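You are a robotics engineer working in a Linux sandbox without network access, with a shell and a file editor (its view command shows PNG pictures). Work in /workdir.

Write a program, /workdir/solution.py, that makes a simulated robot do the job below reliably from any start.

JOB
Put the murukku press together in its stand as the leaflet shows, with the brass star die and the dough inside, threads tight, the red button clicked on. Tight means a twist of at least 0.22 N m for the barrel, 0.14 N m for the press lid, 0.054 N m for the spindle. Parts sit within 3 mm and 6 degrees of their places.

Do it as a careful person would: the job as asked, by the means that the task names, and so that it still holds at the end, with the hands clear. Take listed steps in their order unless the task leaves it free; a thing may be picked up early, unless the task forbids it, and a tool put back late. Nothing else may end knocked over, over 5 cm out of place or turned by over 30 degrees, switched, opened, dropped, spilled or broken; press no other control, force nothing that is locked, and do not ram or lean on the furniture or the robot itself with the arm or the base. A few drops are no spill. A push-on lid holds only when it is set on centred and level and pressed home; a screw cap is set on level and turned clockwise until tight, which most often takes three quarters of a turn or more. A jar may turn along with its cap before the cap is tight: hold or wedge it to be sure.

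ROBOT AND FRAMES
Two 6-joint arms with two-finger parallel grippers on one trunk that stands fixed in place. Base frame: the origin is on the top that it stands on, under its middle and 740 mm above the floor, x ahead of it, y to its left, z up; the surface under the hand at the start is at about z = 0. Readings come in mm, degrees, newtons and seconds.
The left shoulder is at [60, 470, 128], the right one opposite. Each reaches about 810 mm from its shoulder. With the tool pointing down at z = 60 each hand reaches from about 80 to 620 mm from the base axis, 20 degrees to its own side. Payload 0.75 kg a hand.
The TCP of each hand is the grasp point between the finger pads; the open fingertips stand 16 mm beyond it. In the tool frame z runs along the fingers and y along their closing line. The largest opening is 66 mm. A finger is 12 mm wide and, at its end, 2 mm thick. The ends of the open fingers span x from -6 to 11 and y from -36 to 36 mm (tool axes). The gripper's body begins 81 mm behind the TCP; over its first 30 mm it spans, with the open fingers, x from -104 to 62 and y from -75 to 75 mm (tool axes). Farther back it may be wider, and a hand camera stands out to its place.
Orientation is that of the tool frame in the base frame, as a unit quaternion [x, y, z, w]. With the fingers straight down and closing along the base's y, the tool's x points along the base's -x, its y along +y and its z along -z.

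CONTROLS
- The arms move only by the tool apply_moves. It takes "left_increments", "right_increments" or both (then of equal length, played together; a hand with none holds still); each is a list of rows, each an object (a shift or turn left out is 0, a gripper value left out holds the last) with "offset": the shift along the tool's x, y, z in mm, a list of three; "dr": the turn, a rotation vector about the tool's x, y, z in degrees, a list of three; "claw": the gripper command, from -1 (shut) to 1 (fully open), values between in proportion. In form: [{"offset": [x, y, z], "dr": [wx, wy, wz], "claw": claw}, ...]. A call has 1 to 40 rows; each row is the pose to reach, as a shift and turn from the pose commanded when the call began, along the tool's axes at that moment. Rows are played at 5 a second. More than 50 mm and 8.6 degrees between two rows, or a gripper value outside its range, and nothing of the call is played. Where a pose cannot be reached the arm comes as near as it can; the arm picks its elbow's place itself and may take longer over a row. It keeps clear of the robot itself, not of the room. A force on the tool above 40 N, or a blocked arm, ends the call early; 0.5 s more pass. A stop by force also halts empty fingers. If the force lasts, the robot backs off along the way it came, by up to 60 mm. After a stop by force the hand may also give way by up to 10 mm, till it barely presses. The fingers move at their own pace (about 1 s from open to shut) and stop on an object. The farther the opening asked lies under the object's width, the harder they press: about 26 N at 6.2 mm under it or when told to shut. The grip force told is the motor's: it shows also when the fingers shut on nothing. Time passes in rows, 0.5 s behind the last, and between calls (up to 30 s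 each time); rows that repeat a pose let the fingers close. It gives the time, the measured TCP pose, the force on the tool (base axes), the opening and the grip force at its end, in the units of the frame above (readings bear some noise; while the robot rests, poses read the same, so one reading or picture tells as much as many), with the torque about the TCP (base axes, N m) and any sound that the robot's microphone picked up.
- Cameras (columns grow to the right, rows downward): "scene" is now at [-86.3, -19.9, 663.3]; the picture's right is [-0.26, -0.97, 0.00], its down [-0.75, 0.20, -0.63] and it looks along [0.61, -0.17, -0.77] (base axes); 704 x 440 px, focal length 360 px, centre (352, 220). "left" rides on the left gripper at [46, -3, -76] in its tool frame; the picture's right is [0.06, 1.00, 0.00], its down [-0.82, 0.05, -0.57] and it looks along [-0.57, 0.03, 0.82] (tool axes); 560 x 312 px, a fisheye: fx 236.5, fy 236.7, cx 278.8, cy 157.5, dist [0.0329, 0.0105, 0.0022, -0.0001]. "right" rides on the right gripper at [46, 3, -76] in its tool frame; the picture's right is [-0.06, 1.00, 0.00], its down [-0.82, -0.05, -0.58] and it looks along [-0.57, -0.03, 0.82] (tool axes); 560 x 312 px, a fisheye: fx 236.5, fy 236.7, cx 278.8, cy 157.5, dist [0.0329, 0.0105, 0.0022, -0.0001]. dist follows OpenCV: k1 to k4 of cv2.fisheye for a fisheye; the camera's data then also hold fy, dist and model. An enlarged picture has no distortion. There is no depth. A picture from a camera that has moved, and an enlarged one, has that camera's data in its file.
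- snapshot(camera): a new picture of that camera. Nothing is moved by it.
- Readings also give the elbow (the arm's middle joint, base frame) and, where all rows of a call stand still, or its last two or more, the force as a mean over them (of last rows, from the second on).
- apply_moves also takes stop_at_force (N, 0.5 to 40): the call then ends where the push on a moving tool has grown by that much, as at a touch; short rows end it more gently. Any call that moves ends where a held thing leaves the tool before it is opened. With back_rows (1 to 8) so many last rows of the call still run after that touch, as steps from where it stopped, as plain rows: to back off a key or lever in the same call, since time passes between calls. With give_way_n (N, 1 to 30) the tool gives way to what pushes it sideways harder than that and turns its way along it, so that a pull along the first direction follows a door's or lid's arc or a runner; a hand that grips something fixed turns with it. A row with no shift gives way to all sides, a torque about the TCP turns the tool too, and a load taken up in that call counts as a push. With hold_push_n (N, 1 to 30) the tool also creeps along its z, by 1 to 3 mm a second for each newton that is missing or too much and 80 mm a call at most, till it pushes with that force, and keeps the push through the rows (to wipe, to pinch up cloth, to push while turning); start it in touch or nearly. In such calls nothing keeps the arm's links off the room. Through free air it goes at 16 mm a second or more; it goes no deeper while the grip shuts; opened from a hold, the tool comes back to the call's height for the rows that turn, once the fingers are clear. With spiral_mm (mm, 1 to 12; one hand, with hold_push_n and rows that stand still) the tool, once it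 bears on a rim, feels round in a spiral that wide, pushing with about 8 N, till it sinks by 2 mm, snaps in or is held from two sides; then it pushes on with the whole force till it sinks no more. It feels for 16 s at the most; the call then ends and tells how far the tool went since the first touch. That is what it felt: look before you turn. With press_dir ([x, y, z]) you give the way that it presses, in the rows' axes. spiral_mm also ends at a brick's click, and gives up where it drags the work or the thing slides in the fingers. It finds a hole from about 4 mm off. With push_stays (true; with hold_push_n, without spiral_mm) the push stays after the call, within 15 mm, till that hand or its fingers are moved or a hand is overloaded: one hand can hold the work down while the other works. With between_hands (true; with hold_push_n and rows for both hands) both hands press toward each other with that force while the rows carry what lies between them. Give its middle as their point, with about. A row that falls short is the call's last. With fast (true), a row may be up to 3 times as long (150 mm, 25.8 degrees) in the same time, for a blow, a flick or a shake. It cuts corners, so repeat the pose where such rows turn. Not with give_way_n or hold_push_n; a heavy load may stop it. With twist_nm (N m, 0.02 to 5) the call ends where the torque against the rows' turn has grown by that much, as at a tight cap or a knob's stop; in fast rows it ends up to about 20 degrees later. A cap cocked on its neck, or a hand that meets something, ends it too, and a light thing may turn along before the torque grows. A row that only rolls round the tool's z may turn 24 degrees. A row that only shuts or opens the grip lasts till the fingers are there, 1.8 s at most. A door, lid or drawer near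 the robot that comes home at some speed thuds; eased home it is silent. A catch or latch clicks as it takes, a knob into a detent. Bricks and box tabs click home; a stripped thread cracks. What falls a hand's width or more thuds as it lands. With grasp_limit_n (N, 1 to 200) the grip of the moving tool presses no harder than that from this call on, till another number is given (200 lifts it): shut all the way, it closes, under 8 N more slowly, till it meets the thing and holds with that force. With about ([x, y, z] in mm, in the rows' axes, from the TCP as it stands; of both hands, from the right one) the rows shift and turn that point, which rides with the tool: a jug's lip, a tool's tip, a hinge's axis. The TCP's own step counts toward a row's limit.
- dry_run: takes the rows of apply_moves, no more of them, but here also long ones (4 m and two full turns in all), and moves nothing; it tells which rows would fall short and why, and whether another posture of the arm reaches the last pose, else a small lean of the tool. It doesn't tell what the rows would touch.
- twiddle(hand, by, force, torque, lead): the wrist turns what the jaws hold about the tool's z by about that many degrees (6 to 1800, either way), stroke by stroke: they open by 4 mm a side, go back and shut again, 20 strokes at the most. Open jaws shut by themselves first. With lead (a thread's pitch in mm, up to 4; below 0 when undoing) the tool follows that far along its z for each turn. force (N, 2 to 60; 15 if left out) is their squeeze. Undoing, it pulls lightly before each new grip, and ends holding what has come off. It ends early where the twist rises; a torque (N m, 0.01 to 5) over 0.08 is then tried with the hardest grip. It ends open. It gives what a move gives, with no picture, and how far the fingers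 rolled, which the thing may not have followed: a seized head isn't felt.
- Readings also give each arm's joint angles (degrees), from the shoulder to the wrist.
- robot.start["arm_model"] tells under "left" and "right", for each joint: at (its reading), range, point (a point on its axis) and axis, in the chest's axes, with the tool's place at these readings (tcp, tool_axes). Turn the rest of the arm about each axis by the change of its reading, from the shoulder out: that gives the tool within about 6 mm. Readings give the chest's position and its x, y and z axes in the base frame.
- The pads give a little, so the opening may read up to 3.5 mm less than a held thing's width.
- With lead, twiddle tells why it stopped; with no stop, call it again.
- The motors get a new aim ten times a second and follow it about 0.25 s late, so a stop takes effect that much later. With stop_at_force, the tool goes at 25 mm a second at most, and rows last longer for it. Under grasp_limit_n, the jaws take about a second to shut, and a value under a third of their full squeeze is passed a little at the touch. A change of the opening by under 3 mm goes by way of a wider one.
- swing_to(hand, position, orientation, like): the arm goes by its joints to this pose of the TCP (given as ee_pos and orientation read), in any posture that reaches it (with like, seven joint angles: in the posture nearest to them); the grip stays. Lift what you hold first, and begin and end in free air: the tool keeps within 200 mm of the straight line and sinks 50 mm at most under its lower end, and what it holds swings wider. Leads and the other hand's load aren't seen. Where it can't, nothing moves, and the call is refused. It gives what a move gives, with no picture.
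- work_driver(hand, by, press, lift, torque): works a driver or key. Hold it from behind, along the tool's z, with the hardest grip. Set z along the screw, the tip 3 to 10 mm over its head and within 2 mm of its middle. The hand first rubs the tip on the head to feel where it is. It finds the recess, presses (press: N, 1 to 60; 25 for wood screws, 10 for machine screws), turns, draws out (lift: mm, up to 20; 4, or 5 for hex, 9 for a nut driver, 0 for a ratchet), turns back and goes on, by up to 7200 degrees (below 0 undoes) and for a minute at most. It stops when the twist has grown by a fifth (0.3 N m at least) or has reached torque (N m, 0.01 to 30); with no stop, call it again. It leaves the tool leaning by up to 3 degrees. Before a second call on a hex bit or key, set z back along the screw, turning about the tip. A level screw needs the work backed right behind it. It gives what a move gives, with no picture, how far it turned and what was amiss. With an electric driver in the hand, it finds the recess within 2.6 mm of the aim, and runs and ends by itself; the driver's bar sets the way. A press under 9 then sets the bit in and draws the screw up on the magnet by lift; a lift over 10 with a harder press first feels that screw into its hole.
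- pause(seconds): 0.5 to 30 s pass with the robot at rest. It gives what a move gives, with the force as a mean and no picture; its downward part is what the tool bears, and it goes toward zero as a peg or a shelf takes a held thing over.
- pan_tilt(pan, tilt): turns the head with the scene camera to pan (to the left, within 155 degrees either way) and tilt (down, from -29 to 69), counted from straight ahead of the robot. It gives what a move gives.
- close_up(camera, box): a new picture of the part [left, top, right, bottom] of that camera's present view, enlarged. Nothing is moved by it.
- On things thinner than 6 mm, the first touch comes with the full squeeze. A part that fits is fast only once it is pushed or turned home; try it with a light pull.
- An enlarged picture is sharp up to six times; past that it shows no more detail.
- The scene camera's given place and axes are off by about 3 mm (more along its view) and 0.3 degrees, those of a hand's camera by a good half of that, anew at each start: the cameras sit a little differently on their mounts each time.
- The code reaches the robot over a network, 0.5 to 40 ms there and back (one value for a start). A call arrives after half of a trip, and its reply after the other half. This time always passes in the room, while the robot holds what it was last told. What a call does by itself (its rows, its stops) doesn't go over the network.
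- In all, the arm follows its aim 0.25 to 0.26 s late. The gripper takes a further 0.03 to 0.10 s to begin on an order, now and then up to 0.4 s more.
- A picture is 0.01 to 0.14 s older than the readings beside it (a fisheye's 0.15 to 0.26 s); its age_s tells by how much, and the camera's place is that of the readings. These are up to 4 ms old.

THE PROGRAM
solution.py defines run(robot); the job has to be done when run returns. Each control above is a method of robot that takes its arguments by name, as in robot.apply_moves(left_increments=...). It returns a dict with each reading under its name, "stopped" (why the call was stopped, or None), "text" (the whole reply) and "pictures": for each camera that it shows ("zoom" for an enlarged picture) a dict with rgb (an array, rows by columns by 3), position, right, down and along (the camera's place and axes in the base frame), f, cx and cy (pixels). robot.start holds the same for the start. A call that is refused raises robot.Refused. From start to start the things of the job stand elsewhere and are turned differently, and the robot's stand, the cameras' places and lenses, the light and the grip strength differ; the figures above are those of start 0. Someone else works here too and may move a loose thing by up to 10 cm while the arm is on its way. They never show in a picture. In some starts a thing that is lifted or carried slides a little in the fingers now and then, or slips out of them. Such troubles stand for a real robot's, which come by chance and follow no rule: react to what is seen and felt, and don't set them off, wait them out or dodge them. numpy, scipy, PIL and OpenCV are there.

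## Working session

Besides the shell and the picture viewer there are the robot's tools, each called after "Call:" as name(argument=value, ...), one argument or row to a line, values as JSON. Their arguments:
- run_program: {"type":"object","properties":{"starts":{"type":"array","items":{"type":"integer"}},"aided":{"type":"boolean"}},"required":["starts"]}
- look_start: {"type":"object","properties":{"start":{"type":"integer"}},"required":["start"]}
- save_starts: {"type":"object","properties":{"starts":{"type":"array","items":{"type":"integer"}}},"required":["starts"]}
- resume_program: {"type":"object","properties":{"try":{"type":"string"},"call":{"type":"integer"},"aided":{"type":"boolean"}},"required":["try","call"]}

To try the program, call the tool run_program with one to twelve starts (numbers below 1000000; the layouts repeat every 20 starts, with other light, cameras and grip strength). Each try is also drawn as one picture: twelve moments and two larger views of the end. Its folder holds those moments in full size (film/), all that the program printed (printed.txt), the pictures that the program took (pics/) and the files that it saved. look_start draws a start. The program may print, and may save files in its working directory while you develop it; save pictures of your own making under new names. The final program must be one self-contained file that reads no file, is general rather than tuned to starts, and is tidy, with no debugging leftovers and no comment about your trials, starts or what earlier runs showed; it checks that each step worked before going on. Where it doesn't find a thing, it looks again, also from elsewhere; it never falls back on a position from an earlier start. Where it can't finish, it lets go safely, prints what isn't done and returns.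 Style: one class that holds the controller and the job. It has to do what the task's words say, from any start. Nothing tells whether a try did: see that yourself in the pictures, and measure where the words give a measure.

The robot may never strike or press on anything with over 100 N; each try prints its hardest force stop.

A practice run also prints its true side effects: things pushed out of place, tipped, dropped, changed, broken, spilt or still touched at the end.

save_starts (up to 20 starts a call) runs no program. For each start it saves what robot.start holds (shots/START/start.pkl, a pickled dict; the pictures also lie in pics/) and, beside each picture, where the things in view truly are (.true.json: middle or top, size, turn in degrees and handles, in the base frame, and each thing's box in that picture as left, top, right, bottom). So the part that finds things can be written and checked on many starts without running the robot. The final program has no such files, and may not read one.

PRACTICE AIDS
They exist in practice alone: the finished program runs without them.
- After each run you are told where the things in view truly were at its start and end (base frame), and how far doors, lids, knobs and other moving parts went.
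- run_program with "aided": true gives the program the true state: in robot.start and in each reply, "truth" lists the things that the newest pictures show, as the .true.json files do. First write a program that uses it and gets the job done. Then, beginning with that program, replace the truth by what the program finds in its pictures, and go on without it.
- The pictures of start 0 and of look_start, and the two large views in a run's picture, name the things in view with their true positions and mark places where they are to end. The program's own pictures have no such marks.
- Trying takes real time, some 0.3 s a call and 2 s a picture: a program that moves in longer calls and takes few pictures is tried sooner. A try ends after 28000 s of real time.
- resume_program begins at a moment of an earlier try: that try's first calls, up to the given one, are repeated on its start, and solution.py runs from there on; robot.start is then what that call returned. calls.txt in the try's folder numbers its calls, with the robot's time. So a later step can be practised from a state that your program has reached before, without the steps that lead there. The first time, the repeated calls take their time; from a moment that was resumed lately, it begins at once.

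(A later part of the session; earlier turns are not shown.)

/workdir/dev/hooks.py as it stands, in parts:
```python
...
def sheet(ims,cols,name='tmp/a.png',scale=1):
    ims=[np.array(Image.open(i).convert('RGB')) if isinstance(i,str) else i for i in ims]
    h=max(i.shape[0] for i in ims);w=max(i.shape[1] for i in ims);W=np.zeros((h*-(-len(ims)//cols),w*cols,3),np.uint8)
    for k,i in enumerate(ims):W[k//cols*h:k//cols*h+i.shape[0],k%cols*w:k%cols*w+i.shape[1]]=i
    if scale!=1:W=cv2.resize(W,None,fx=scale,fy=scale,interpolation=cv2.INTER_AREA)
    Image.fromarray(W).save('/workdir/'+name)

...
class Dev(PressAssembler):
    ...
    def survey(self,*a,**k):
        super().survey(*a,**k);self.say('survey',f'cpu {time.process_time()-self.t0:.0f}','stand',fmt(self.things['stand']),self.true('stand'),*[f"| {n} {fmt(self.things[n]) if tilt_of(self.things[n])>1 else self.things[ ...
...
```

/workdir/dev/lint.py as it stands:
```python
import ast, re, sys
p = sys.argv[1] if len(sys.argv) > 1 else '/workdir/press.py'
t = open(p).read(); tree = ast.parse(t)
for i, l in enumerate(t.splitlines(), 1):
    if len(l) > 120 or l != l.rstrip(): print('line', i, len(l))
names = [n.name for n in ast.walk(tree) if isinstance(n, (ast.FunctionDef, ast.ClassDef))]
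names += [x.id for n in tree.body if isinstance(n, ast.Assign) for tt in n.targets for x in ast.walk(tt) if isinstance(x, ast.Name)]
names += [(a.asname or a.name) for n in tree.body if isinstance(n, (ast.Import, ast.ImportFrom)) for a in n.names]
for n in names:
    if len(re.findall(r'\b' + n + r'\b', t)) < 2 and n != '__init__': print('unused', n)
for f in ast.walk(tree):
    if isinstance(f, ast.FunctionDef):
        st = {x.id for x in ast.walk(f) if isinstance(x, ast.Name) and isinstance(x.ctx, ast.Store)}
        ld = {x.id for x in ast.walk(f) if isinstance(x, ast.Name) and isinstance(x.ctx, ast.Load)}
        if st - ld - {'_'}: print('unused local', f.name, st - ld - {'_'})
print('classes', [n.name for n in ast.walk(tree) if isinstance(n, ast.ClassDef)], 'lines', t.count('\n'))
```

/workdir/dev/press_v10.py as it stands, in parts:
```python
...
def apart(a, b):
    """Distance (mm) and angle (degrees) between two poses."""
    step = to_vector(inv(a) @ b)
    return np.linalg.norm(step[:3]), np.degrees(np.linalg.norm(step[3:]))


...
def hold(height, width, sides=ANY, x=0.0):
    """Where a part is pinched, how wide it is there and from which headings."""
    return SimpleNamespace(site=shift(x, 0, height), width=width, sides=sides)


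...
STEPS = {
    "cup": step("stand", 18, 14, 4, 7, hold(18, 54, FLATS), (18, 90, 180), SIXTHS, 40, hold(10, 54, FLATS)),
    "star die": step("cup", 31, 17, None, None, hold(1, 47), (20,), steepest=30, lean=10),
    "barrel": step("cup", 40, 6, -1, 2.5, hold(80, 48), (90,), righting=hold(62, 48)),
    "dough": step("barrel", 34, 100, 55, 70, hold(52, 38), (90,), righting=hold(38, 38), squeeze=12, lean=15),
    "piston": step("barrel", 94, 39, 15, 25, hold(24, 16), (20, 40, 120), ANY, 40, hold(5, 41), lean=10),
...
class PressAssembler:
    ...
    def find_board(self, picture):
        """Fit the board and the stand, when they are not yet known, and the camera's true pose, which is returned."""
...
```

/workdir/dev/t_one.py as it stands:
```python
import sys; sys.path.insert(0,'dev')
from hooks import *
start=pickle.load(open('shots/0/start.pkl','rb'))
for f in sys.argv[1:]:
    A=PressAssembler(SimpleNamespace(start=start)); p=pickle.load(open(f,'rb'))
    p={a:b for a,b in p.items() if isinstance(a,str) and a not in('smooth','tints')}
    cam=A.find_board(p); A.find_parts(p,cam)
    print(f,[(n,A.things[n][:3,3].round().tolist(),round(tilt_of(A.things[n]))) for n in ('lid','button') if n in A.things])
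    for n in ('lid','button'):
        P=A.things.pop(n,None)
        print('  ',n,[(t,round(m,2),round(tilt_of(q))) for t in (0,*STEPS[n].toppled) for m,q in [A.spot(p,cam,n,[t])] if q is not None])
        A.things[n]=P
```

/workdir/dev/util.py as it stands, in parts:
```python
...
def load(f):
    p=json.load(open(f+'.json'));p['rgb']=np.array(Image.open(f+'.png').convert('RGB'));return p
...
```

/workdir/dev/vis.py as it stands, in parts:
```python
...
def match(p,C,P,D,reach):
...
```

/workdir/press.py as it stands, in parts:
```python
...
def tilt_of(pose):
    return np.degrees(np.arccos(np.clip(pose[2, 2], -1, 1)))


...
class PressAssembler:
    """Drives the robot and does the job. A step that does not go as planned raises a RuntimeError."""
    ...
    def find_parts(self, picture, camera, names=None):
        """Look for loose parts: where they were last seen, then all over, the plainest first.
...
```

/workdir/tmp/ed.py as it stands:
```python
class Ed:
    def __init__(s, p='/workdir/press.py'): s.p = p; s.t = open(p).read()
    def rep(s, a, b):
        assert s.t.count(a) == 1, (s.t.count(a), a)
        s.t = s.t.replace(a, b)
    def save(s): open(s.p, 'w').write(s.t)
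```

```bash
cd /workdir && python - <<'EOF'
import re,glob,numpy as np
rows=[]
for f in sorted(glob.glob('runs/*/looks.txt')):
    for l in open(f):
        m=re.match(r'v(\d+) c\d+ \w button dH.*?button:([\d.]+)/(\d+) rest [\d.]+ \[([-\d.]+) ([-\d.]+) ([-\d.]+)\] tilt ([-\d.]+),([-\d.]+) yaw \S+ T\[([-\d.]+), ([-\d.]+)\] z\[([-\d.]+), ([-\d.]+)\] y\S+ t(\d+)',l)
        if m:
            v,sc,n,x,y,z,a,b,X,Y,z0,z1,t=map(float,m.groups())
            s=np.degrees(np.arcsin(min(np.radians(np.hypot(a,b)),1))); ts=min(t,180-t)
            rows.append((f[5:17],int(v),sc,int(n),round(s),int(t),round(z),abs(s-ts)<20))
print(len(rows))
ok=np.array([r[2] for r in rows if r[-1] and r[5]<15 and r[6]<100]); print('upright on board',len(ok),np.sort(ok)[:15])
ok=np.array([r[2] for r in rows if r[-1] and r[6]>100]); print('on press',len(ok),np.sort(ok)[:15])
print('other ok',sorted([(r[2],r[0],r[1],r[5]) for r in rows if r[-1] and r[5]>=15])[:25])
print('wrong',[r[:6] for r in rows if not r[-1]])
EOF
grep button runs/033_start437/looks.txt | cut -c1-170 | sed -n 4,16p
python - <<'EOF'
import sys; sys.path.insert(0,'/workdir/dev')
from hooks import *
import glob
d='/workdir/runs/033_start437/'
sheet([sorted(glob.glob(d+f'v{k:03d}[ab].jpg'))[-1] for k in (13,14,15,17,18,19,20,22)],4,scale=.7)
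EOF
```

```text
200
upright on board 109 [0.88 0.95 0.96 0.97 0.97 0.97 0.97 0.97 0.98 0.98 0.98 0.98 0.98 0.98
 0.98]
on press 10 [0.91 0.98 0.98 0.99 0.99 0.99 0.99 0.99 0.99 0.99]
other ok [(0.73, '033_start430', 25, 88), (0.73, '033_start430', 26, 88), (0.75, '033_start430', 24, 88), (0.81, '033_start416', 24, 135), (0.89, '032_start427', 36, 180), (0.89, '032_start429', 21, 180), (0.9, '032_start429', 52, 180), (0.94, '032_start410', 33, 90), (0.96, '032_start429', 22, 180), (0.96, '032_start429', 53, 180), (0.97, '032_start427', 37, 180), (0.97, '032_start427', 44, 86), (0.97, '032_start429', 27, 90), (0.97, '032_start429', 60, 86), (0.97, '033_start417', 27, 90), (0.97, '033_start430', 30, 88), (0.97, '033_start437', 9, 135), (0.98, '032_start429', 61, 86), (0.98, '033_start416', 13, 135), (0.99, '032_start427', 43, 86), (0.99, '032_start429', 28, 90), (0.99, '033_start417', 29, 90), (0.99, '033_start430', 32, 88), (0.99, '033_start436', 71, 86), (0.99, '033_start437', 10, 135)]
wrong [('032_start417', 13, 0.72, 272, 84, 135), ('032_start417', 18, 0.75, 267, 14, 135), ('032_start417', 24, 0.77, 283, 16, 135), ('033_start416', 17, 0.76, 286, 75, 135), ('033_start416', 18, 0.74, 275, 90, 135), ('033_start416', 25, 0.8, 56, 55, 90), ('033_start416', 26, 0.82, 56, 55, 90), ('033_start416', 27, 0.82, 57, 55, 90), ('033_start416', 28, 0.84, 57, 55, 90), ('033_start416', 29, 0.89, 57, 55, 90), ('033_start416', 30, 0.88, 25, 53, 90), ('033_start437', 13, 0.82, 277, 8, 86), ('033_start437', 14, 0.78, 226, 8, 86), ('033_start437', 17, 0.86, 228, 4, 86), ('033_start437', 18, 0.84, 172, 4, 86), ('033_start437', 19, 0.85, 170, 4, 86), ('033_start437', 22, 0.81, 269, 17, 86)]
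v9 c57 r button dH [-0.2  0.5  1.2] 0.3d button:0.97/359 rest 0.99 [303.1 -293.4 28.2] tilt 17.7,-36.6 yaw 29 T[305.0, -293.0] z[9.0, 35.0] y129 t135 calm1:0.2
v10 c60 r button dH [-0.1  0.1  0.1] 0.0d button:0.99/291 rest 0.00 [303.1 -293.5 28.1] tilt 17.8,-36.6 yaw 30 T[305.0, -293.0] z[9.0, 35.0] y129 t135 calm1:0.2
v11 c63 r button dH [-0.3  0.3  0.1] 0.1d button:1.00/290 rest 0.00 [303.1 -293.5 28.1] tilt 17.8,-36.6 yaw 30 T[305.0, -293.0] z[9.0, 35.0] y129 t135 calm1:0.5
v13 c84 l button dH [11.9  0.6 -1.1] 0.7d button:0.82/277 rest 0.86 [436.8 -135.0 13.5] tilt 5.6,-5.7 yaw -0 T[435.0, -133.0] z[9.0, 33.0] y95 t86 calm2:1.1
v14 c87 l button dH [-1.3  2.1  1.4] 0.4d button:0.78/226 rest 0.98 [436.8 -135.0 13.5] tilt 5.6,-5.7 yaw -0 T[435.0, -133.0] z[9.0, 33.0] y95 t86 calm1:0.4
v15 c90 l button dH [0. 0. 0.] 0.0d button:0.70/222 rest 0.98  T[435.0, -133.0] z[9.0, 33.0] y95 t86 calm1:0.3
v17 c107 l button dH [ 0.7 -1.4 -1.6] 0.3d button:0.86/228 rest 0.84 [437.0 -144.3 10.9] tilt 3.0,-2.3 yaw -0 T[435.0, -133.0] z[9.0, 33.0] y95 t86 calm1:0.2
v18 c111 l button dH [-0.2 -3.5 -1.5] 0.5d button:0.84/172 rest 0.90 [437.0 -144.3 10.9] tilt 3.0,-2.3 yaw -0 T[435.0, -133.0] z[9.0, 33.0] y95 t86 calm2:0.9
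v19 c114 l button dH [ 0.3 -3.4 -1.1] 0.2d button:0.85/170 rest 0.88 [437.0 -144.3 10.9] tilt 3.0,-2.3 yaw -0 T[435.0, -133.0] z[9.0, 33.0] y95 t86 calm1:0.4
v20 c120 l None dH [-4.   1.8 -1.2] 1.0d button:0.72/54 rest 0.90 held [253.6 40.4 39.5] tilt -2.8,-1.0 yaw 68 T[250.0, 44.0] z[34.0, 59.0] y148 t95 calm1:0.3
v21 c125 l None dH [-0.6 -0.5  0.3] 0.2d button:0.76/54 rest 0.90 held [258.3 34.3 16.4] tilt 1.3,-0.3 yaw 70 T[255.0, 39.0] z[12.0, 36.0] y155 t93 calm3:1.8
v22 c134 l button dH [-1.3  0.  -0.4] 0.2d button:0.81/269 rest 0.87 [259.7 34.2 11.7] tilt 16.5,-1.8 yaw 70 T[255.0, 39.0] z[9.0, 33.0] y169 t86 calm2:0.6
v23 c140 l button dH [0. 0. 0.] 0.0d button:0.66/272 rest 0.93  T[255.0, 39.0] z[9.0, 33.0] y169 t86 calm1:0.4
```

View /workdir/tmp/a.png

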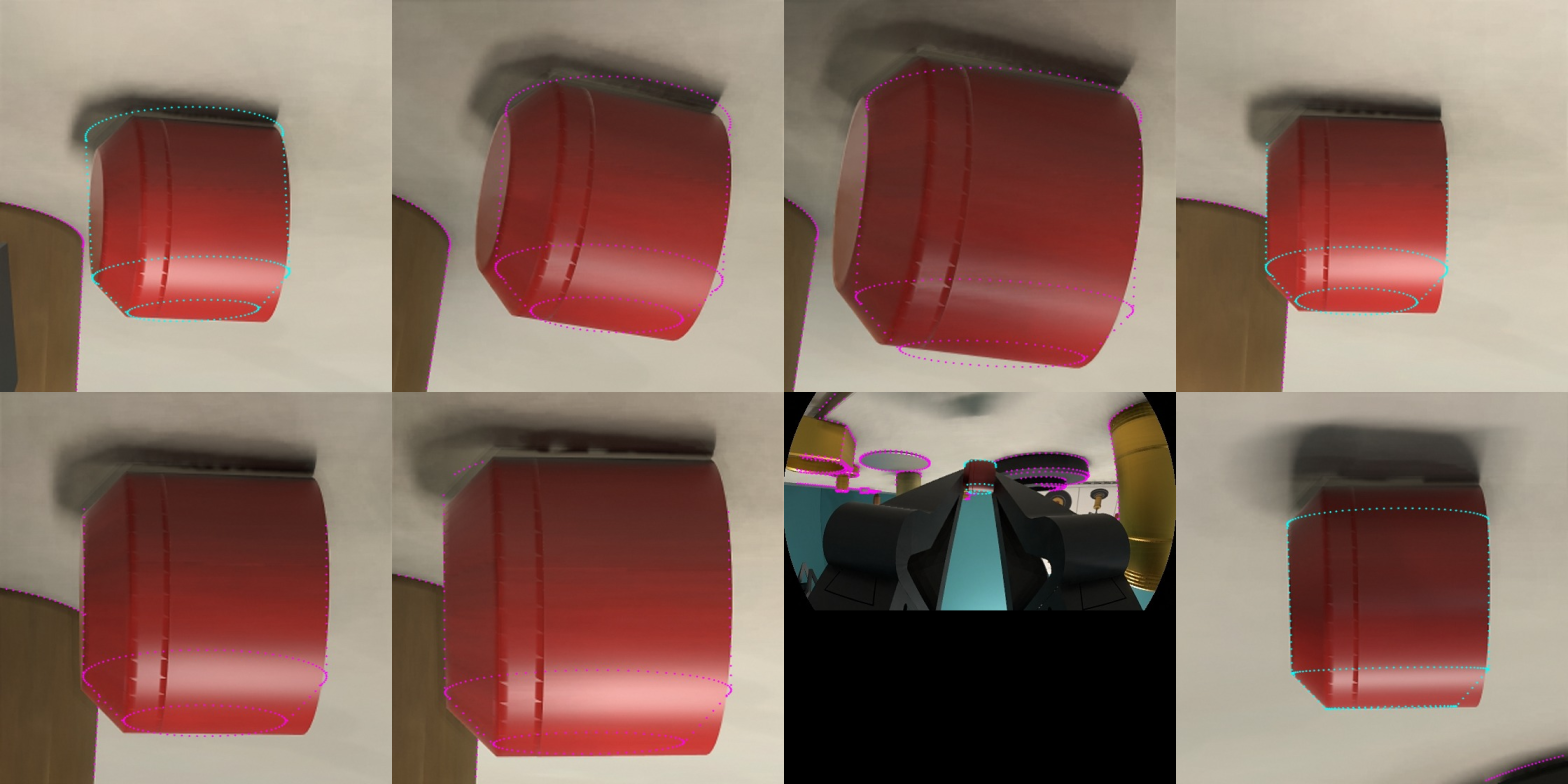

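```bash
cd /workdir && grep -H " button dH" runs/02*/looks.txt runs/03*/looks.txt | grep -E "button:0\.(8[7-9]|9[0-4])" | cut -c1-190; ls runs/*/looks.txt | cut -d/ -f2 | tr '\n' ' '
python - <<'EOF'
import sys; sys.path.insert(0,'/workdir/dev')
from hooks import *
start=pickle.load(open('shots/0/start.pkl','rb'))
for f in ('033_start437/v013','033_start437/v017','033_start437/v022','032_start429/v021','032_start427/v036','032_start417/v013','032_start417/v018'):
    pics,cam,things,_=pickle.load(open(f'runs/{f}.pkl','rb'))
    A=PressAssembler(SimpleNamespace(start=start)); A.things=dict(things); was=A.things.pop('button'); out=[]
    for k in range(3):
        A.things.pop('button',None); A.find_parts(pics[-1],cam,['button']); out.append(round(tilt_of(A.things['button'])) if 'button' in A.things else None); A.dead_ends.append(('button',was))
    print(f,out)
EOF
```

```text
runs/022_start2/looks.txt:v162 c635 r button dH [-0.5 -0.1  2.7] 0.3d button:0.88/284 rest 0.93 [316.7 -245.1 16.2] tilt -1.2,1.5 yaw 0 T[314.0, -243.0] z[12.0, 28.0] y-106 t0
runs/022_start2/looks.txt:v171 c664 r button dH [ 0.3 -0.1 -1.3] 0.1d button:0.91/264 rest 0.70 [397.7 80.8 225.4] tilt 0.9,0.9 yaw -70 T[394.0, 81.0] z[227.0, 243.0] y-176 t0
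runs/032_start410/looks.txt:v33 c201 r button dH [-0.6  0.8 -0. ] 0.4d button:0.94/282 rest 0.91 [235.2 102.2 21.1] tilt 42.5,-38.4 yaw 44 T[243.0, 97.0] z[11.0, 31.0] y-132 t90 calm1:0.3
runs/032_start427/looks.txt:v36 c203 l button dH [-0.6  0.1 -1.2] 0.1d button:0.89/323 rest 0.88 [241.5 119.9 14.8] tilt 0.1,0.0 yaw -0 T[245.0, 121.0] z[12.0, 28.0] y118 t180 calm1:0.2
runs/032_start429/looks.txt:v21 c123 l button dH [-0.7 -1.2  0.5] 0.6d button:0.89/324 rest 0.79 [230.7 41.0 15.6] tilt 0.2,0.1 yaw 0 T[230.0, 41.0] z[12.0, 28.0] y56 t180 calm1:0.4
runs/032_start429/looks.txt:v52 c295 l button dH [ 0.3  1.1 -0.2] 0.3d button:0.90/324 rest 0.80 [225.3 40.1 15.6] tilt 0.2,0.2 yaw -0 T[225.0, 41.0] z[12.0, 28.0] y-160 t180 calm2:0.8
runs/033_start416/looks.txt:v29 c171 r button dH [-0.1 -0.1  0. ] 0.0d button:0.89/57 rest 0.96 [200.2 18.0 18.2] tilt 16.7,-44.1 yaw 32 T[175.0, 29.0] z[11.0, 31.0] y-28 t90 calm1:0.1
runs/033_start416/looks.txt:v30 c181 l button dH [ 0.1 -0.3 -0.3] 0.5d button:0.88/25 rest 0.89 [204.1 6.6 18.8] tilt 25.5,-38.3 yaw 38 T[175.0, 29.0] z[11.0, 31.0] y-28 t90 calm1:0.2
016_start16 017_start16 017_start17 018_start16 018_start17 019_start0 019_start1 019_start2 019_start3 019_start4 019_start5 019_start6 019_start7 019_start8 019_start9 020_start10 020_start11 020_start13 020_start14 020_start16 020_start17 020_start18 020_start19 021_start13 021_start17 021_start5 022_start0 022_start1 022_start11 022_start14 022_start16 022_start18 022_start2 022_start4 022_start8 023_start20 023_start21 023_start23 023_start25 023_start27 023_start28 023_start31 023_start33 023_start34 023_start36 031_start404 031_start405 031_start406 031_start407 031_start408 031_start409 032_start410 032_start411 032_start412 032_start413 032_start416 032_start417 032_start427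 032_start429 033_start416 033_start417 033_start430 033_start433 033_start436 033_start437 033_start437/v013 [86, 86, 86]
033_start437/v017 [86, 86, 86]
033_start437/v022 [86, 86, 86]
032_start429/v021 [179, 179, 179]
032_start427/v036 [180, 180, 180]
032_start417/v013 [134, 134, 134]
032_start417/v018 [134, 134, 134]
```

```bash
cd /workdir && python - <<'EOF'
import sys; sys.path.insert(0,'tmp')
from ed import Ed
e=Ed()
e.rep('(90, 135, 180), righting=hold(6, 18), lean=12),','(90, 135, 180), righting=hold(6, 18), lean=12,\n                   match=0.87),')
e.rep('(22, 141, 180)','(22, 95, 141, 180)')
e.save()
EOF
python dev/lint.py
sed -i 's/        A.things\[n\]=P/        if P is not None:A.things[n]=P/' dev/t_one.py
python dev/t_one.py runs/033_start436/v029s.pkl
cat > dev/t_reg.py <<'EOF'
import sys,glob,importlib.util; sys.path.insert(0,'dev')
from hooks import *
sp=importlib.util.spec_from_file_location('old','dev/press_v10.py'); old=importlib.util.module_from_spec(sp); sp.loader.exec_module(old)
start=pickle.load(open('shots/0/start.pkl','rb'))
fs=sorted(glob.glob('runs/0[12][09]_*/survey.pkl'))+sorted(glob.glob('runs/022_start18/v001s.pkl'))
for f in fs[int(sys.argv[1])::2]:
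    p=pickle.load(open(f,'rb')); p=p[0] if isinstance(p,tuple) else p; out=[]
    for C in (old.PressAssembler,PressAssembler):
        q={a:b for a,b in p.items() if isinstance(a,str) and a not in('smooth','tints')}
        A=C(SimpleNamespace(start=start)); A.find_parts(q,A.find_board(q)); out.append(A.things)
    print(f,'missing',[n for n in STEPS if n not in out[1]],'changed',[n for n in out[0] if n in out[1] and max(apart(out[0][n],out[1][n]))>0.5],'tilted',[(n,round(tilt_of(P))) for n,P in out[1].items() if tilt_of(P)>3],flush=True)
EOF
(python dev/t_reg.py 0 > tmp/r0.txt 2>&1 & python dev/t_reg.py 1 > tmp/r1.txt 2>&1; wait); cat tmp/r0.txt tmp/r1.txt
```

```text
classes ['PressAssembler'] lines 1767
runs/033_start436/v029s.pkl [('lid', [134.0, -9.0, 33.0], 99), ('button', [497.0, -113.0, 12.0], 0)]
   lid [(0, np.float64(0.25), 0), (22, np.float64(0.39), 30), (95, np.float64(0.5), 99), (141, np.float64(0.33), 143), (180, np.float64(0.2), 180)]
   button [(0, np.float64(1.22), 0), (90, np.float64(0.79), 86), (135, np.float64(0.41), 135), (180, np.float64(0.49), 178)]
runs/019_start0/survey.pkl missing [] changed [] tilted [('crank', 94)]
runs/019_start2/survey.pkl missing [] changed [] tilted [('piston', 31)]
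runs/019_start4/survey.pkl missing ['button'] changed [] tilted []
runs/019_start6/survey.pkl missing [] changed [] tilted []
runs/019_start8/survey.pkl missing [] changed [] tilted []
runs/020_start10/survey.pkl missing [] changed [] tilted []
runs/020_start13/survey.pkl missing [] changed [] tilted [('piston', 39)]
runs/020_start16/survey.pkl missing [] changed [] tilted []
runs/020_start18/survey.pkl missing [] changed [] tilted [('lid', 24)]
runs/019_start1/survey.pkl missing [] changed [] tilted [('cup', 18)]
runs/019_start3/survey.pkl missing [] changed [] tilted []
runs/019_start5/survey.pkl missing [] changed [] tilted []
runs/019_start7/survey.pkl missing [] changed [] tilted []
runs/019_start9/survey.pkl missing [] changed [] tilted []
runs/020_start11/survey.pkl missing [] changed [] tilted [('barrel', 91)]
runs/020_start14/survey.pkl missing [] changed [] tilted [('piston', 42)]
runs/020_start17/survey.pkl missing [] changed [] tilted []
runs/020_start19/survey.pkl missing [] changed [] tilted []
```

```bash
cd /workdir && cp press.py dev/press_v12.py && cp press.py solution.py; sync
```

```text
(no output)
```

Call:
run_program(
  starts=[135,136,137,138,139,140,141,142,143,144,145,146],
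)

```text
start 135: the program ran to its end; ended at 787 s after 555 calls; force stops 0; side effects: none; picture: runs/034_start135/film.png
truly, at the start (base frame, mm): die cup middle [212.0, 224.0, 24.0], turned 82.0 degrees; star die middle [425.0, 330.0, 26.0], turned -90.0 degrees; dough roll middle [233.0, 23.0, 42.0], turned 81.0 degrees; piston middle [428.0, -327.0, 28.0], turned 1.0 degrees; press crank middle [286.0, -286.0, 36.0], turned -41.0 degrees; barrel middle [218.0, 373.0, 60.0], turned 37.0 degrees; press lid middle [517.0, -70.0, 26.0], turned 81.0 degrees; spindle middle [415.0, -170.0, 59.0], turned -90.0 degrees; end button middle [493.0, -180.0, 20.0], turned -130.0 degrees; iron stand middle [395.0, 80.0, 26.0], turned -90.0 degrees; press board middle [460.0, 80.0, 19.0], turned -90.0 degrees; ribbon die middle [425.0, 250.0, 26.0], turned -90.0 degrees; leaflet middle [628.0, 280.0, 145.0], turned -90.0 degrees; sev die middle [425.0, 410.0, 26.0], turned -90.0 degrees
truly, at the end (base frame, mm): die cup middle [395.0, 80.0, 42.0], turned 88.0 degrees; press crank middle [413.0, 52.0, 238.0], turned -58.0 degrees; barrel middle [395.0, 80.0, 93.0], turned 4.0 degrees; press lid middle [395.0, 80.0, 145.0], turned 88.0 degrees; spindle middle [395.0, 80.0, 190.0], turned -58.0 degrees; end button middle [395.0, 80.0, 235.0], turned 160.0 degrees; sev die middle [425.0, 410.0, 26.0], turned -90.0 degrees; ribbon die middle [425.0, 250.0, 26.0], turned -90.0 degrees; leaflet middle [628.0, 280.0, 145.0], turned -90.0 degrees
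The barrel is tight: the wrist reads 0.42 N m, its own friction included.
The lid is tight: the wrist reads 0.34 N m, its own friction included.
The spindle is tight: the wrist reads 0.24 N m, its own friction included.
The press is put together.

start 136: the program ran to its end; ended at 803 s after 596 calls; force stops 0; side effects: none; picture: runs/034_start136/film.png
truly, at the start (base frame, mm): die cup middle [212.0, 379.0, 24.0], turned -91.0 degrees; star die middle [375.0, 280.0, 26.0], turned -90.0 degrees; dough roll middle [274.0, -389.0, 42.0], turned 28.0 degrees; piston middle [441.0, -292.0, 28.0], turned 86.0 degrees; press crank middle [360.0, -300.0, 36.0], turned -89.0 degrees; barrel middle [169.0, 159.0, 60.0], turned 30.0 degrees; press lid middle [149.0, 60.0, 26.0], turned -27.0 degrees; spindle middle [365.0, -220.0, 59.0], turned -90.0 degrees; end button middle [495.0, -110.0, 20.0], turned 27.0 degrees; iron stand middle [345.0, 30.0, 26.0], turned -90.0 degrees; press board middle [410.0, 30.0, 19.0], turned -90.0 degrees; ribbon die middle [375.0, 200.0, 26.0], turned -90.0 degrees; leaflet middle [578.0, 230.0, 145.0], turned -90.0 degrees; sev die middle [375.0, 360.0, 26.0], turned -90.0 degrees
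truly, at the end (base frame, mm): die cup middle [345.0, 30.0, 42.0], turned -153.0 degrees; press crank middle [352.0, 62.0, 238.0], turned 78.0 degrees; barrel middle [345.0, 30.0, 93.0], turned 30.0 degrees; press lid middle [345.0, 30.0, 145.0], turned 2.0 degrees; spindle middle [345.0, 30.0, 190.0], turned -41.0 degrees; end button middle [345.0, 30.0, 235.0], turned 45.0 degrees; sev die middle [375.0, 360.0, 26.0], turned -90.0 degrees; ribbon die middle [375.0, 200.0, 26.0], turned -90.0 degrees; leaflet middle [578.0, 230.0, 145.0], turned -90.0 degrees
The barrel is tight: the wrist reads 0.50 N m, its own friction included.
The lid is tight: the wrist reads 0.44 N m, its own friction included.
The spindle is tight: the wrist reads 0.30 N m, its own friction included.
The press is put together.

start 137: the program ran to its end; ended at 864 s after 610 calls; force stops 0; side effects: none; picture: runs/034_start137/film.png
truly, at the start (base frame, mm): die cup middle [202.0, -59.0, 24.0], turned 104.0 degrees; star die middle [425.0, 330.0, 26.0], turned -90.0 degrees; dough roll middle [349.0, -97.0, 42.0], turned -143.0 degrees; piston middle [263.0, -134.0, 28.0], turned -130.0 degrees; press crank middle [449.0, -338.0, 36.0], turned -20.0 degrees; barrel middle [258.0, 150.0, 60.0], turned 33.0 degrees; press lid middle [500.0, -97.0, 26.0], turned 131.0 degrees; spindle middle [415.0, -170.0, 59.0], turned -90.0 degrees; end button middle [306.0, -295.0, 20.0], turned 104.0 degrees; iron stand middle [395.0, 80.0, 26.0], turned -90.0 degrees; press board middle [460.0, 80.0, 19.0], turned -90.0 degrees; ribbon die middle [425.0, 250.0, 26.0], turned -90.0 degrees; leaflet middle [628.0, 280.0, 145.0], turned -90.0 degrees; sev die middle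 [425.0, 410.0, 26.0], turned -90.0 degrees
truly, at the end (base frame, mm): die cup middle [395.0, 80.0, 42.0], turned 88.0 degrees; press crank middle [411.0, 52.0, 238.0], turned -59.0 degrees; barrel middle [395.0, 80.0, 93.0], turned 36.0 degrees; press lid middle [395.0, 80.0, 145.0], turned 131.0 degrees; spindle middle [395.0, 80.0, 190.0], turned -59.0 degrees; end button middle [395.0, 80.0, 235.0], turned 43.0 degrees; sev die middle [425.0, 410.0, 26.0], turned -90.0 degrees; ribbon die middle [425.0, 250.0, 26.0], turned -90.0 degrees; leaflet middle [628.0, 280.0, 145.0], turned -90.0 degrees
The barrel is tight: the wrist reads 0.41 N m, its own friction included.
The lid is tight: the wrist reads 0.37 N m, its own friction included.
The spindle is tight: the wrist reads 0.25 N m, its own friction included.
The press is put together.

start 138: the program ran to its end; ended at 805 s after 580 calls; force stops 0; side effects: none; picture: runs/034_start138/film.png
truly, at the start (base frame, mm): die cup middle [339.0, 226.0, 24.0], turned -66.0 degrees; star die middle [425.0, 330.0, 26.0], turned -90.0 degrees; dough roll middle [213.0, -82.0, 42.0], turned -63.0 degrees; piston middle [466.0, -126.0, 28.0], turned -108.0 degrees; press crank middle [361.0, -320.0, 36.0], turned -168.0 degrees; barrel middle [219.0, 248.0, 60.0], turned -86.0 degrees; press lid middle [188.0, 147.0, 24.0], turned 58.0 degrees; spindle middle [415.0, -170.0, 59.0], turned -90.0 degrees; end button middle [424.0, -41.0, 20.0], turned -86.0 degrees; iron stand middle [395.0, 80.0, 26.0], turned -90.0 degrees; ribbon die middle [425.0, 250.0, 26.0], turned -90.0 degrees; press board middle [460.0, 80.0, 19.0], turned -90.0 degrees; sev die middle [425.0, 410.0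, 26.0], turned -90.0 degrees; leaflet middle [628.0, 280.0, 145.0], turned -90.0 degrees
truly, at the end (base frame, mm): die cup middle [395.0, 80.0, 42.0], turned -93.0 degrees; press crank middle [410.0, 51.0, 238.0], turned -63.0 degrees; barrel middle [395.0, 80.0, 93.0], turned -91.0 degrees; press lid middle [395.0, 80.0, 145.0], turned 156.0 degrees; spindle middle [395.0, 80.0, 190.0], turned -63.0 degrees; end button middle [395.0, 80.0, 235.0], turned -129.0 degrees; sev die middle [425.0, 410.0, 26.0], turned -90.0 degrees; ribbon die middle [425.0, 250.0, 26.0], turned -90.0 degrees; leaflet middle [628.0, 280.0, 145.0], turned -90.0 degrees
The barrel is tight: the wrist reads 0.49 N m, its own friction included.
the dough is not where it was
The lid is tight: the wrist reads 0.36 N m, its own friction included.
The spindle is tight: the wrist reads 0.28 N m, its own friction included.
The press is put together.

start 139: the program ran to its end; ended at 798 s after 579 calls; force stops 0; side effects: none; picture: runs/034_start139/film.png
truly, at the start (base frame, mm): die cup middle [261.0, 56.0, 24.0], turned 13.0 degrees; star die middle [425.0, 330.0, 26.0], turned -90.0 degrees; dough roll middle [349.0, -136.0, 42.0], turned -152.0 degrees; piston middle [525.0, -12.0, 28.0], turned 26.0 degrees; press crank middle [371.0, -313.0, 36.0], turned -51.0 degrees; barrel middle [198.0, 227.0, 60.0], turned -171.0 degrees; press lid middle [494.0, -119.0, 26.0], turned -151.0 degrees; spindle middle [415.0, -170.0, 59.0], turned -90.0 degrees; end button middle [290.0, -6.0, 20.0], turned 137.0 degrees; iron stand middle [395.0, 80.0, 26.0], turned -90.0 degrees; press board middle [460.0, 80.0, 19.0], turned -90.0 degrees; ribbon die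 middle [425.0, 250.0, 26.0], turned -90.0 degrees; leaflet middle [628.0, 280.0, 145.0], turned -90.0 degrees
truly, at the end (base frame, mm): die cup middle [395.0, 80.0, 42.0], turned 27.0 degrees; press crank middle [413.0, 52.0, 238.0], turned -58.0 degrees; barrel middle [395.0, 80.0, 93.0], turned -175.0 degrees; press lid middle [395.0, 80.0, 145.0], turned 157.0 degrees; spindle middle [395.0, 80.0, 190.0], turned -58.0 degrees; end button middle [395.0, 80.0, 235.0], turned 140.0 degrees; sev die middle [425.0, 410.0, 26.0], turned -90.0 degrees; ribbon die middle [425.0, 250.0, 26.0], turned -90.0 degrees; leaflet middle [628.0, 280.0, 145.0], turned -90.0 degrees
The barrel is tight: the wrist reads 0.47 N m, its own friction included.
The lid is tight: the wrist reads 0.47 N m, its own friction included.
The spindle is tight: the wrist reads 0.35 N m, its own friction included.
The press is put together.

start 140: the program ran to its end; ended at 934 s after 669 calls; force stops 0; side effects: none; picture: runs/034_start140/film.png
truly, at the start (base frame, mm): die cup middle [280.0, 38.0, 24.0], turned -2.0 degrees; star die middle [425.0, 280.0, 26.0], turned -90.0 degrees; dough roll middle [395.0, -282.0, 42.0], turned 179.0 degrees; piston middle [196.0, -62.0, 28.0], turned 110.0 degrees; press crank middle [175.0, -263.0, 18.0], turned 122.0 degrees; barrel middle [352.0, 218.0, 60.0], turned 50.0 degrees; press lid middle [331.0, -203.0, 26.0], turned 109.0 degrees; spindle middle [415.0, -220.0, 59.0], turned -90.0 degrees; end button middle [295.0, -67.0, 20.0], turned 25.0 degrees; iron stand middle [395.0, 30.0, 26.0], turned -90.0 degrees; press board middle [460.0, 30.0, 19.0], turned -90.0 degrees; ribbon die middle [425.0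, 200.0, 26.0], turned -90.0 degrees; leaflet middle [628.0, 230.0, 145.0], turned -90.0 degrees; sev die middle [425.0, 360.0, 26.0], turned -90.0 degrees
truly, at the end (base frame, mm): die cup middle [395.0, 30.0, 42.0], turned -33.0 degrees; press crank middle [410.0, 0.0, 238.0], turned -62.0 degrees; barrel middle [395.0, 30.0, 93.0], turned 27.0 degrees; press lid middle [395.0, 30.0, 145.0], turned 128.0 degrees; spindle middle [395.0, 30.0, 190.0], turned -62.0 degrees; end button middle [395.0, 30.0, 235.0], turned 47.0 degrees; sev die middle [425.0, 360.0, 26.0], turned -90.0 degrees; ribbon die middle [425.0, 200.0, 26.0], turned -90.0 degrees; leaflet middle [628.0, 230.0, 145.0], turned -90.0 degrees
The barrel is tight: the wrist reads 0.46 N m, its own friction included.
The lid is tight: the wrist reads 0.36 N m, its own friction included.
The spindle is tight: the wrist reads 0.31 N m, its own friction included.
the crank needs another grip
The press is put together.

start 141: the program ran to its end; ended at 803 s after 603 calls; force stops 0; side effects: none; picture: runs/034_start141/film.png
truly, at the start (base frame, mm): die cup middle [184.0, 182.0, 21.0], turned 152.0 degrees; star die middle [425.0, 330.0, 26.0], turned -90.0 degrees; dough roll middle [212.0, 73.0, 42.0], turned 2.0 degrees; piston middle [373.0, -61.0, 28.0], turned 46.0 degrees; press crank middle [534.0, -247.0, 36.0], turned -108.0 degrees; barrel middle [336.0, 333.0, 60.0], turned -81.0 degrees; press lid middle [451.0, -33.0, 26.0], turned 89.0 degrees; spindle middle [415.0, -170.0, 59.0], turned -90.0 degrees; end button middle [505.0, -313.0, 20.0], turned 81.0 degrees; iron stand middle [395.0, 80.0, 26.0], turned -90.0 degrees; press board middle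 [460.0, 80.0, 19.0], turned -90.0 degrees; ribbon die middle [425.0, 250.0, 26.0], turned -90.0 degrees; leaflet middle [628.0, 280.0, 145.0], turned -90.0 degrees; sev die middle [425.0, 410.0, 26.0], turned -90.0 degrees
truly, at the end (base frame, mm): die cup middle [395.0, 80.0, 42.0], turned -153.0 degrees; press crank middle [411.0, 51.0, 238.0], turned -62.0 degrees; barrel middle [395.0, 80.0, 93.0], turned -125.0 degrees; press lid middle [395.0, 80.0, 145.0], turned 92.0 degrees; spindle middle [395.0, 80.0, 190.0], turned -61.0 degrees; end button middle [395.0, 80.0, 235.0], turned 42.0 degrees; sev die middle [425.0, 410.0, 26.0], turned -90.0 degrees; ribbon die middle [425.0, 250.0, 26.0], turned -90.0 degrees; leaflet middle [628.0, 280.0, 145.0], turned -90.0 degrees
The barrel is tight: the wrist reads 0.46 N m, its own friction included.
The lid is tight: the wrist reads 0.35 N m, its own friction included.
The spindle is tight: the wrist reads 0.26 N m, its own friction included.
The press is put together.

start 142: the program ran to its end; ended at 665 s after 453 calls; force stops 0; side effects: none; picture: runs/034_start142/film.png
truly, at the start (base frame, mm): die cup middle [200.0, 101.0, 24.0], turned 13.0 degrees; star die middle [425.0, 330.0, 26.0], turned -90.0 degrees; dough roll middle [376.0, -311.0, 42.0], turned -88.0 degrees; piston middle [182.0, -8.0, 23.0], turned -144.0 degrees; press crank middle [438.0, -327.0, 36.0], turned 91.0 degrees; barrel middle [260.0, 329.0, 60.0], turned -172.0 degrees; press lid middle [196.0, -156.0, 26.0], turned 47.0 degrees; spindle middle [415.0, -170.0, 59.0], turned -90.0 degrees; end button middle [314.0, -243.0, 20.0], turned -106.0 degrees; iron stand middle [395.0, 80.0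, 26.0], turned -90.0 degrees; press board middle [460.0, 80.0, 19.0], turned -90.0 degrees; ribbon die middle [425.0, 250.0, 26.0], turned -90.0 degrees; leaflet middle [628.0, 280.0, 145.0], turned -90.0 degrees
truly, at the end (base frame, mm): die cup middle [278.0, -433.0, 28.0], turned 11.0 degrees; dough roll middle [261.0, -368.0, 33.0], turned -165.0 degrees; piston middle [182.0, -8.0, 23.0], turned -145.0 degrees; press crank middle [438.0, -327.0, 36.0], turned 91.0 degrees; barrel middle [265.0, -383.0, 33.0], turned 159.0 degrees; press lid middle [196.0, -156.0, 26.0], turned 47.0 degrees; spindle middle [415.0, -170.0, 59.0], turned -90.0 degrees; end button middle [314.0, -243.0, 20.0], turned -106.0 degrees; sev die middle [425.0, 410.0, 26.0], turned -90.0 degrees; ribbon die middle [425.0, 250.0, 26.0], turned -90.0 degrees; leaflet middle [628.0, 280.0, 145.0], turned -90.0 degrees
The barrel is tight: the wrist reads 0.59 N m, its own friction included.
the dough does not sit right
the dough is not where it was
the dough is not where it was
the dough is not where it was
the dough is not where it was
the dough is not where it was
the dough is not where it was
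the dough is not where it was
the dough is not where it was
the dough is not where it was
the dough is not where it was
the dough is not where it was
Not done: dough, piston, lid, spindle, crank, button

start 143: the program ran to its end; ended at 852 s after 617 calls; force stops 0; side effects: none; picture: runs/034_start143/film.png
truly, at the start (base frame, mm): die cup middle [327.0, -86.0, 26.0], turned -96.0 degrees; star die middle [425.0, 330.0, 26.0], turned -90.0 degrees; dough roll middle [525.0, -110.0, 42.0], turned 55.0 degrees; piston middle [219.0, -46.0, 28.0], turned -164.0 degrees; press crank middle [220.0, -213.0, 36.0], turned -80.0 degrees; barrel middle [348.0, 338.0, 60.0], turned -107.0 degrees; press lid middle [355.0, -318.0, 26.0], turned -20.0 degrees; spindle middle [415.0, -170.0, 59.0], turned -90.0 degrees; end button middle [424.0, -330.0, 20.0], turned -40.0 degrees; iron stand middle [395.0, 80.0, 26.0], turned -90.0 degrees; press board middle [460.0, 80.0, 19.0], turned -90.0 degrees; ribbon die middle [425.0, 250.0, 26.0], turned -90.0 degrees; leaflet middle [628.0, 280.0, 145.0], turned -90.0 degrees
truly, at the end (base frame, mm): die cup middle [395.0, 80.0, 42.0], turned -93.0 degrees; press crank middle [411.0, 51.0, 238.0], turned -61.0 degrees; barrel middle [395.0, 80.0, 93.0], turned -147.0 degrees; press lid middle [395.0, 80.0, 145.0], turned -1.0 degrees; spindle middle [395.0, 80.0, 190.0], turned -61.0 degrees; end button middle [395.0, 80.0, 235.0], turned 89.0 degrees; sev die middle [425.0, 410.0, 26.0], turned -90.0 degrees; ribbon die middle [425.0, 250.0, 26.0], turned -90.0 degrees; leaflet middle [628.0, 280.0, 145.0], turned -90.0 degrees
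The barrel is tight: the wrist reads 0.46 N m, its own friction included.
The lid is tight: the wrist reads 0.34 N m, its own friction included.
The spindle is tight: the wrist reads 0.29 N m, its own friction included.
the button is not where it was
The press is put together.

start 144: the program ran to its end; ended at 831 s after 599 calls; force stops 0; side effects: none; picture: runs/034_start144/film.png
truly, at the start (base frame, mm): die cup middle [268.0, 230.0, 24.0], turned 168.0 degrees; star die middle [425.0, 330.0, 26.0], turned -90.0 degrees; dough roll middle [286.0, 142.0, 42.0], turned -142.0 degrees; piston middle [267.0, -92.0, 30.0], turned 33.0 degrees; press crank middle [364.0, -78.0, 36.0], turned -96.0 degrees; barrel middle [265.0, 388.0, 60.0], turned -144.0 degrees; press lid middle [385.0, -357.0, 26.0], turned 101.0 degrees; spindle middle [415.0, -170.0, 59.0], turned -90.0 degrees; end button middle [464.0, -194.0, 20.0], turned 175.0 degrees; iron stand middle [395.0, 80.0, 26.0], turned -90.0 degrees; press board middle [460.0, 80.0, 19.0], turned -90.0 degrees; ribbon die middle [425.0, 250.0, 26.0], turned -90.0 degrees; sev die middle [425.0, 410.0, 26.0], turned -90.0 degrees; leaflet middle [628.0, 280.0, 145.0], turned -90.0 degrees
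truly, at the end (base frame, mm): die cup middle [395.0, 80.0, 42.0], turned 147.0 degrees; press crank middle [413.0, 52.0, 238.0], turned -57.0 degrees; barrel middle [395.0, 80.0, 93.0], turned 173.0 degrees; press lid middle [395.0, 80.0, 145.0], turned 113.0 degrees; spindle middle [395.0, 80.0, 190.0], turned -56.0 degrees; end button middle [395.0, 80.0, 235.0], turned 115.0 degrees; sev die middle [425.0, 410.0, 26.0], turned -90.0 degrees; ribbon die middle [425.0, 250.0, 26.0], turned -90.0 degrees; leaflet middle [628.0, 280.0, 145.0], turned -90.0 degrees
The barrel is tight: the wrist reads 0.42 N m, its own friction included.
The lid is tight: the wrist reads 0.37 N m, its own friction included.
The spindle is tight: the wrist reads 0.31 N m, its own friction included.
The press is put together.

start 145: the program ran to its end; ended at 848 s after 635 calls; force stops 0; side effects: none; picture: runs/034_start145/film.png
truly, at the start (base frame, mm): die cup middle [204.0, 14.0, 24.0], turned -179.0 degrees; star die middle [425.0, 330.0, 26.0], turned -90.0 degrees; dough roll middle [222.0, -140.0, 42.0], turned 58.0 degrees; piston middle [472.0, -348.0, 28.0], turned 84.0 degrees; press crank middle [513.0, -133.0, 36.0], turned 71.0 degrees; barrel middle [321.0, 400.0, 60.0], turned 14.0 degrees; press lid middle [525.0, 11.0, 26.0], turned -50.0 degrees; spindle middle [415.0, -170.0, 59.0], turned -90.0 degrees; end button middle [294.0, 14.0, 20.0], turned 63.0 degrees; iron stand middle [395.0, 80.0, 26.0], turned -90.0 degrees; ribbon die middle [425.0, 250.0, 26.0], turned -90.0 degrees; press board middle [460.0, 80.0, 19.0], turned -90.0 degrees; leaflet middle [628.0, 280.0, 145.0], turned -90.0 degrees; sev die middle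 [425.0, 410.0, 26.0], turned -90.0 degrees
truly, at the end (base frame, mm): die cup middle [395.0, 80.0, 42.0], turned -153.0 degrees; press crank middle [415.0, 54.0, 238.0], turned -52.0 degrees; barrel middle [395.0, 80.0, 93.0], turned -28.0 degrees; press lid middle [395.0, 80.0, 145.0], turned -49.0 degrees; spindle middle [395.0, 80.0, 190.0], turned -52.0 degrees; end button middle [395.0, 80.0, 235.0], turned 69.0 degrees; sev die middle [425.0, 410.0, 26.0], turned -90.0 degrees; ribbon die middle [425.0, 250.0, 26.0], turned -90.0 degrees; leaflet middle [628.0, 280.0, 145.0], turned -90.0 degrees
the barrel is not where it was
The barrel is tight: the wrist reads 0.48 N m, its own friction included.
The lid is tight: the wrist reads 0.35 N m, its own friction included.
The spindle is tight: the wrist reads 0.25 N m, its own friction included.
The press is put together.

start 146: the program ran to its end; ended at 1025 s after 773 calls; force stops 0; side effects: none; picture: runs/034_start146/film.png
truly, at the start (base frame, mm): die cup middle [344.0, 296.0, 24.0], turned -146.0 degrees; star die middle [425.0, 280.0, 26.0], turned -90.0 degrees; dough roll middle [478.0, -129.0, 42.0], turned -131.0 degrees; piston middle [199.0, 23.0, 28.0], turned -176.0 degrees; press crank middle [292.0, -191.0, 36.0], turned -19.0 degrees; barrel middle [227.0, 124.0, 60.0], turned -178.0 degrees; press lid middle [226.0, -49.0, 26.0], turned 159.0 degrees; spindle middle [415.0, -220.0, 59.0], turned -90.0 degrees; end button middle [209.0, -143.0, 20.0], turned -14.0 degrees; iron stand middle [395.0, 30.0, 26.0], turned -90.0 degrees; ribbon die middle [425.0, 200.0, 26.0], turned -90.0 degrees; press board middle [460.0, 30.0, 19.0], turned -90.0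 degrees; sev die middle [425.0, 360.0, 26.0], turned -90.0 degrees; leaflet middle [628.0, 230.0, 145.0], turned -90.0 degrees
truly, at the end (base frame, mm): die cup middle [395.0, 30.0, 42.0], turned -152.0 degrees; press crank middle [407.0, -1.0, 238.0], turned -69.0 degrees; barrel middle [395.0, 30.0, 93.0], turned -177.0 degrees; press lid middle [395.0, 30.0, 145.0], turned -28.0 degrees; spindle middle [395.0, 30.0, 190.0], turned -69.0 degrees; end button middle [395.0, 30.0, 235.0], turned 2.0 degrees; sev die middle [425.0, 360.0, 26.0], turned -90.0 degrees; ribbon die middle [425.0, 200.0, 26.0], turned -90.0 degrees; leaflet middle [628.0, 230.0, 145.0], turned -90.0 degrees
The barrel is tight: the wrist reads 0.41 N m, its own friction included.
the piston is not where it was
The lid is tight: the wrist reads 0.34 N m, its own friction included.
The spindle is tight: the wrist reads 0.26 N m, its own friction included.
The press is put together.
```

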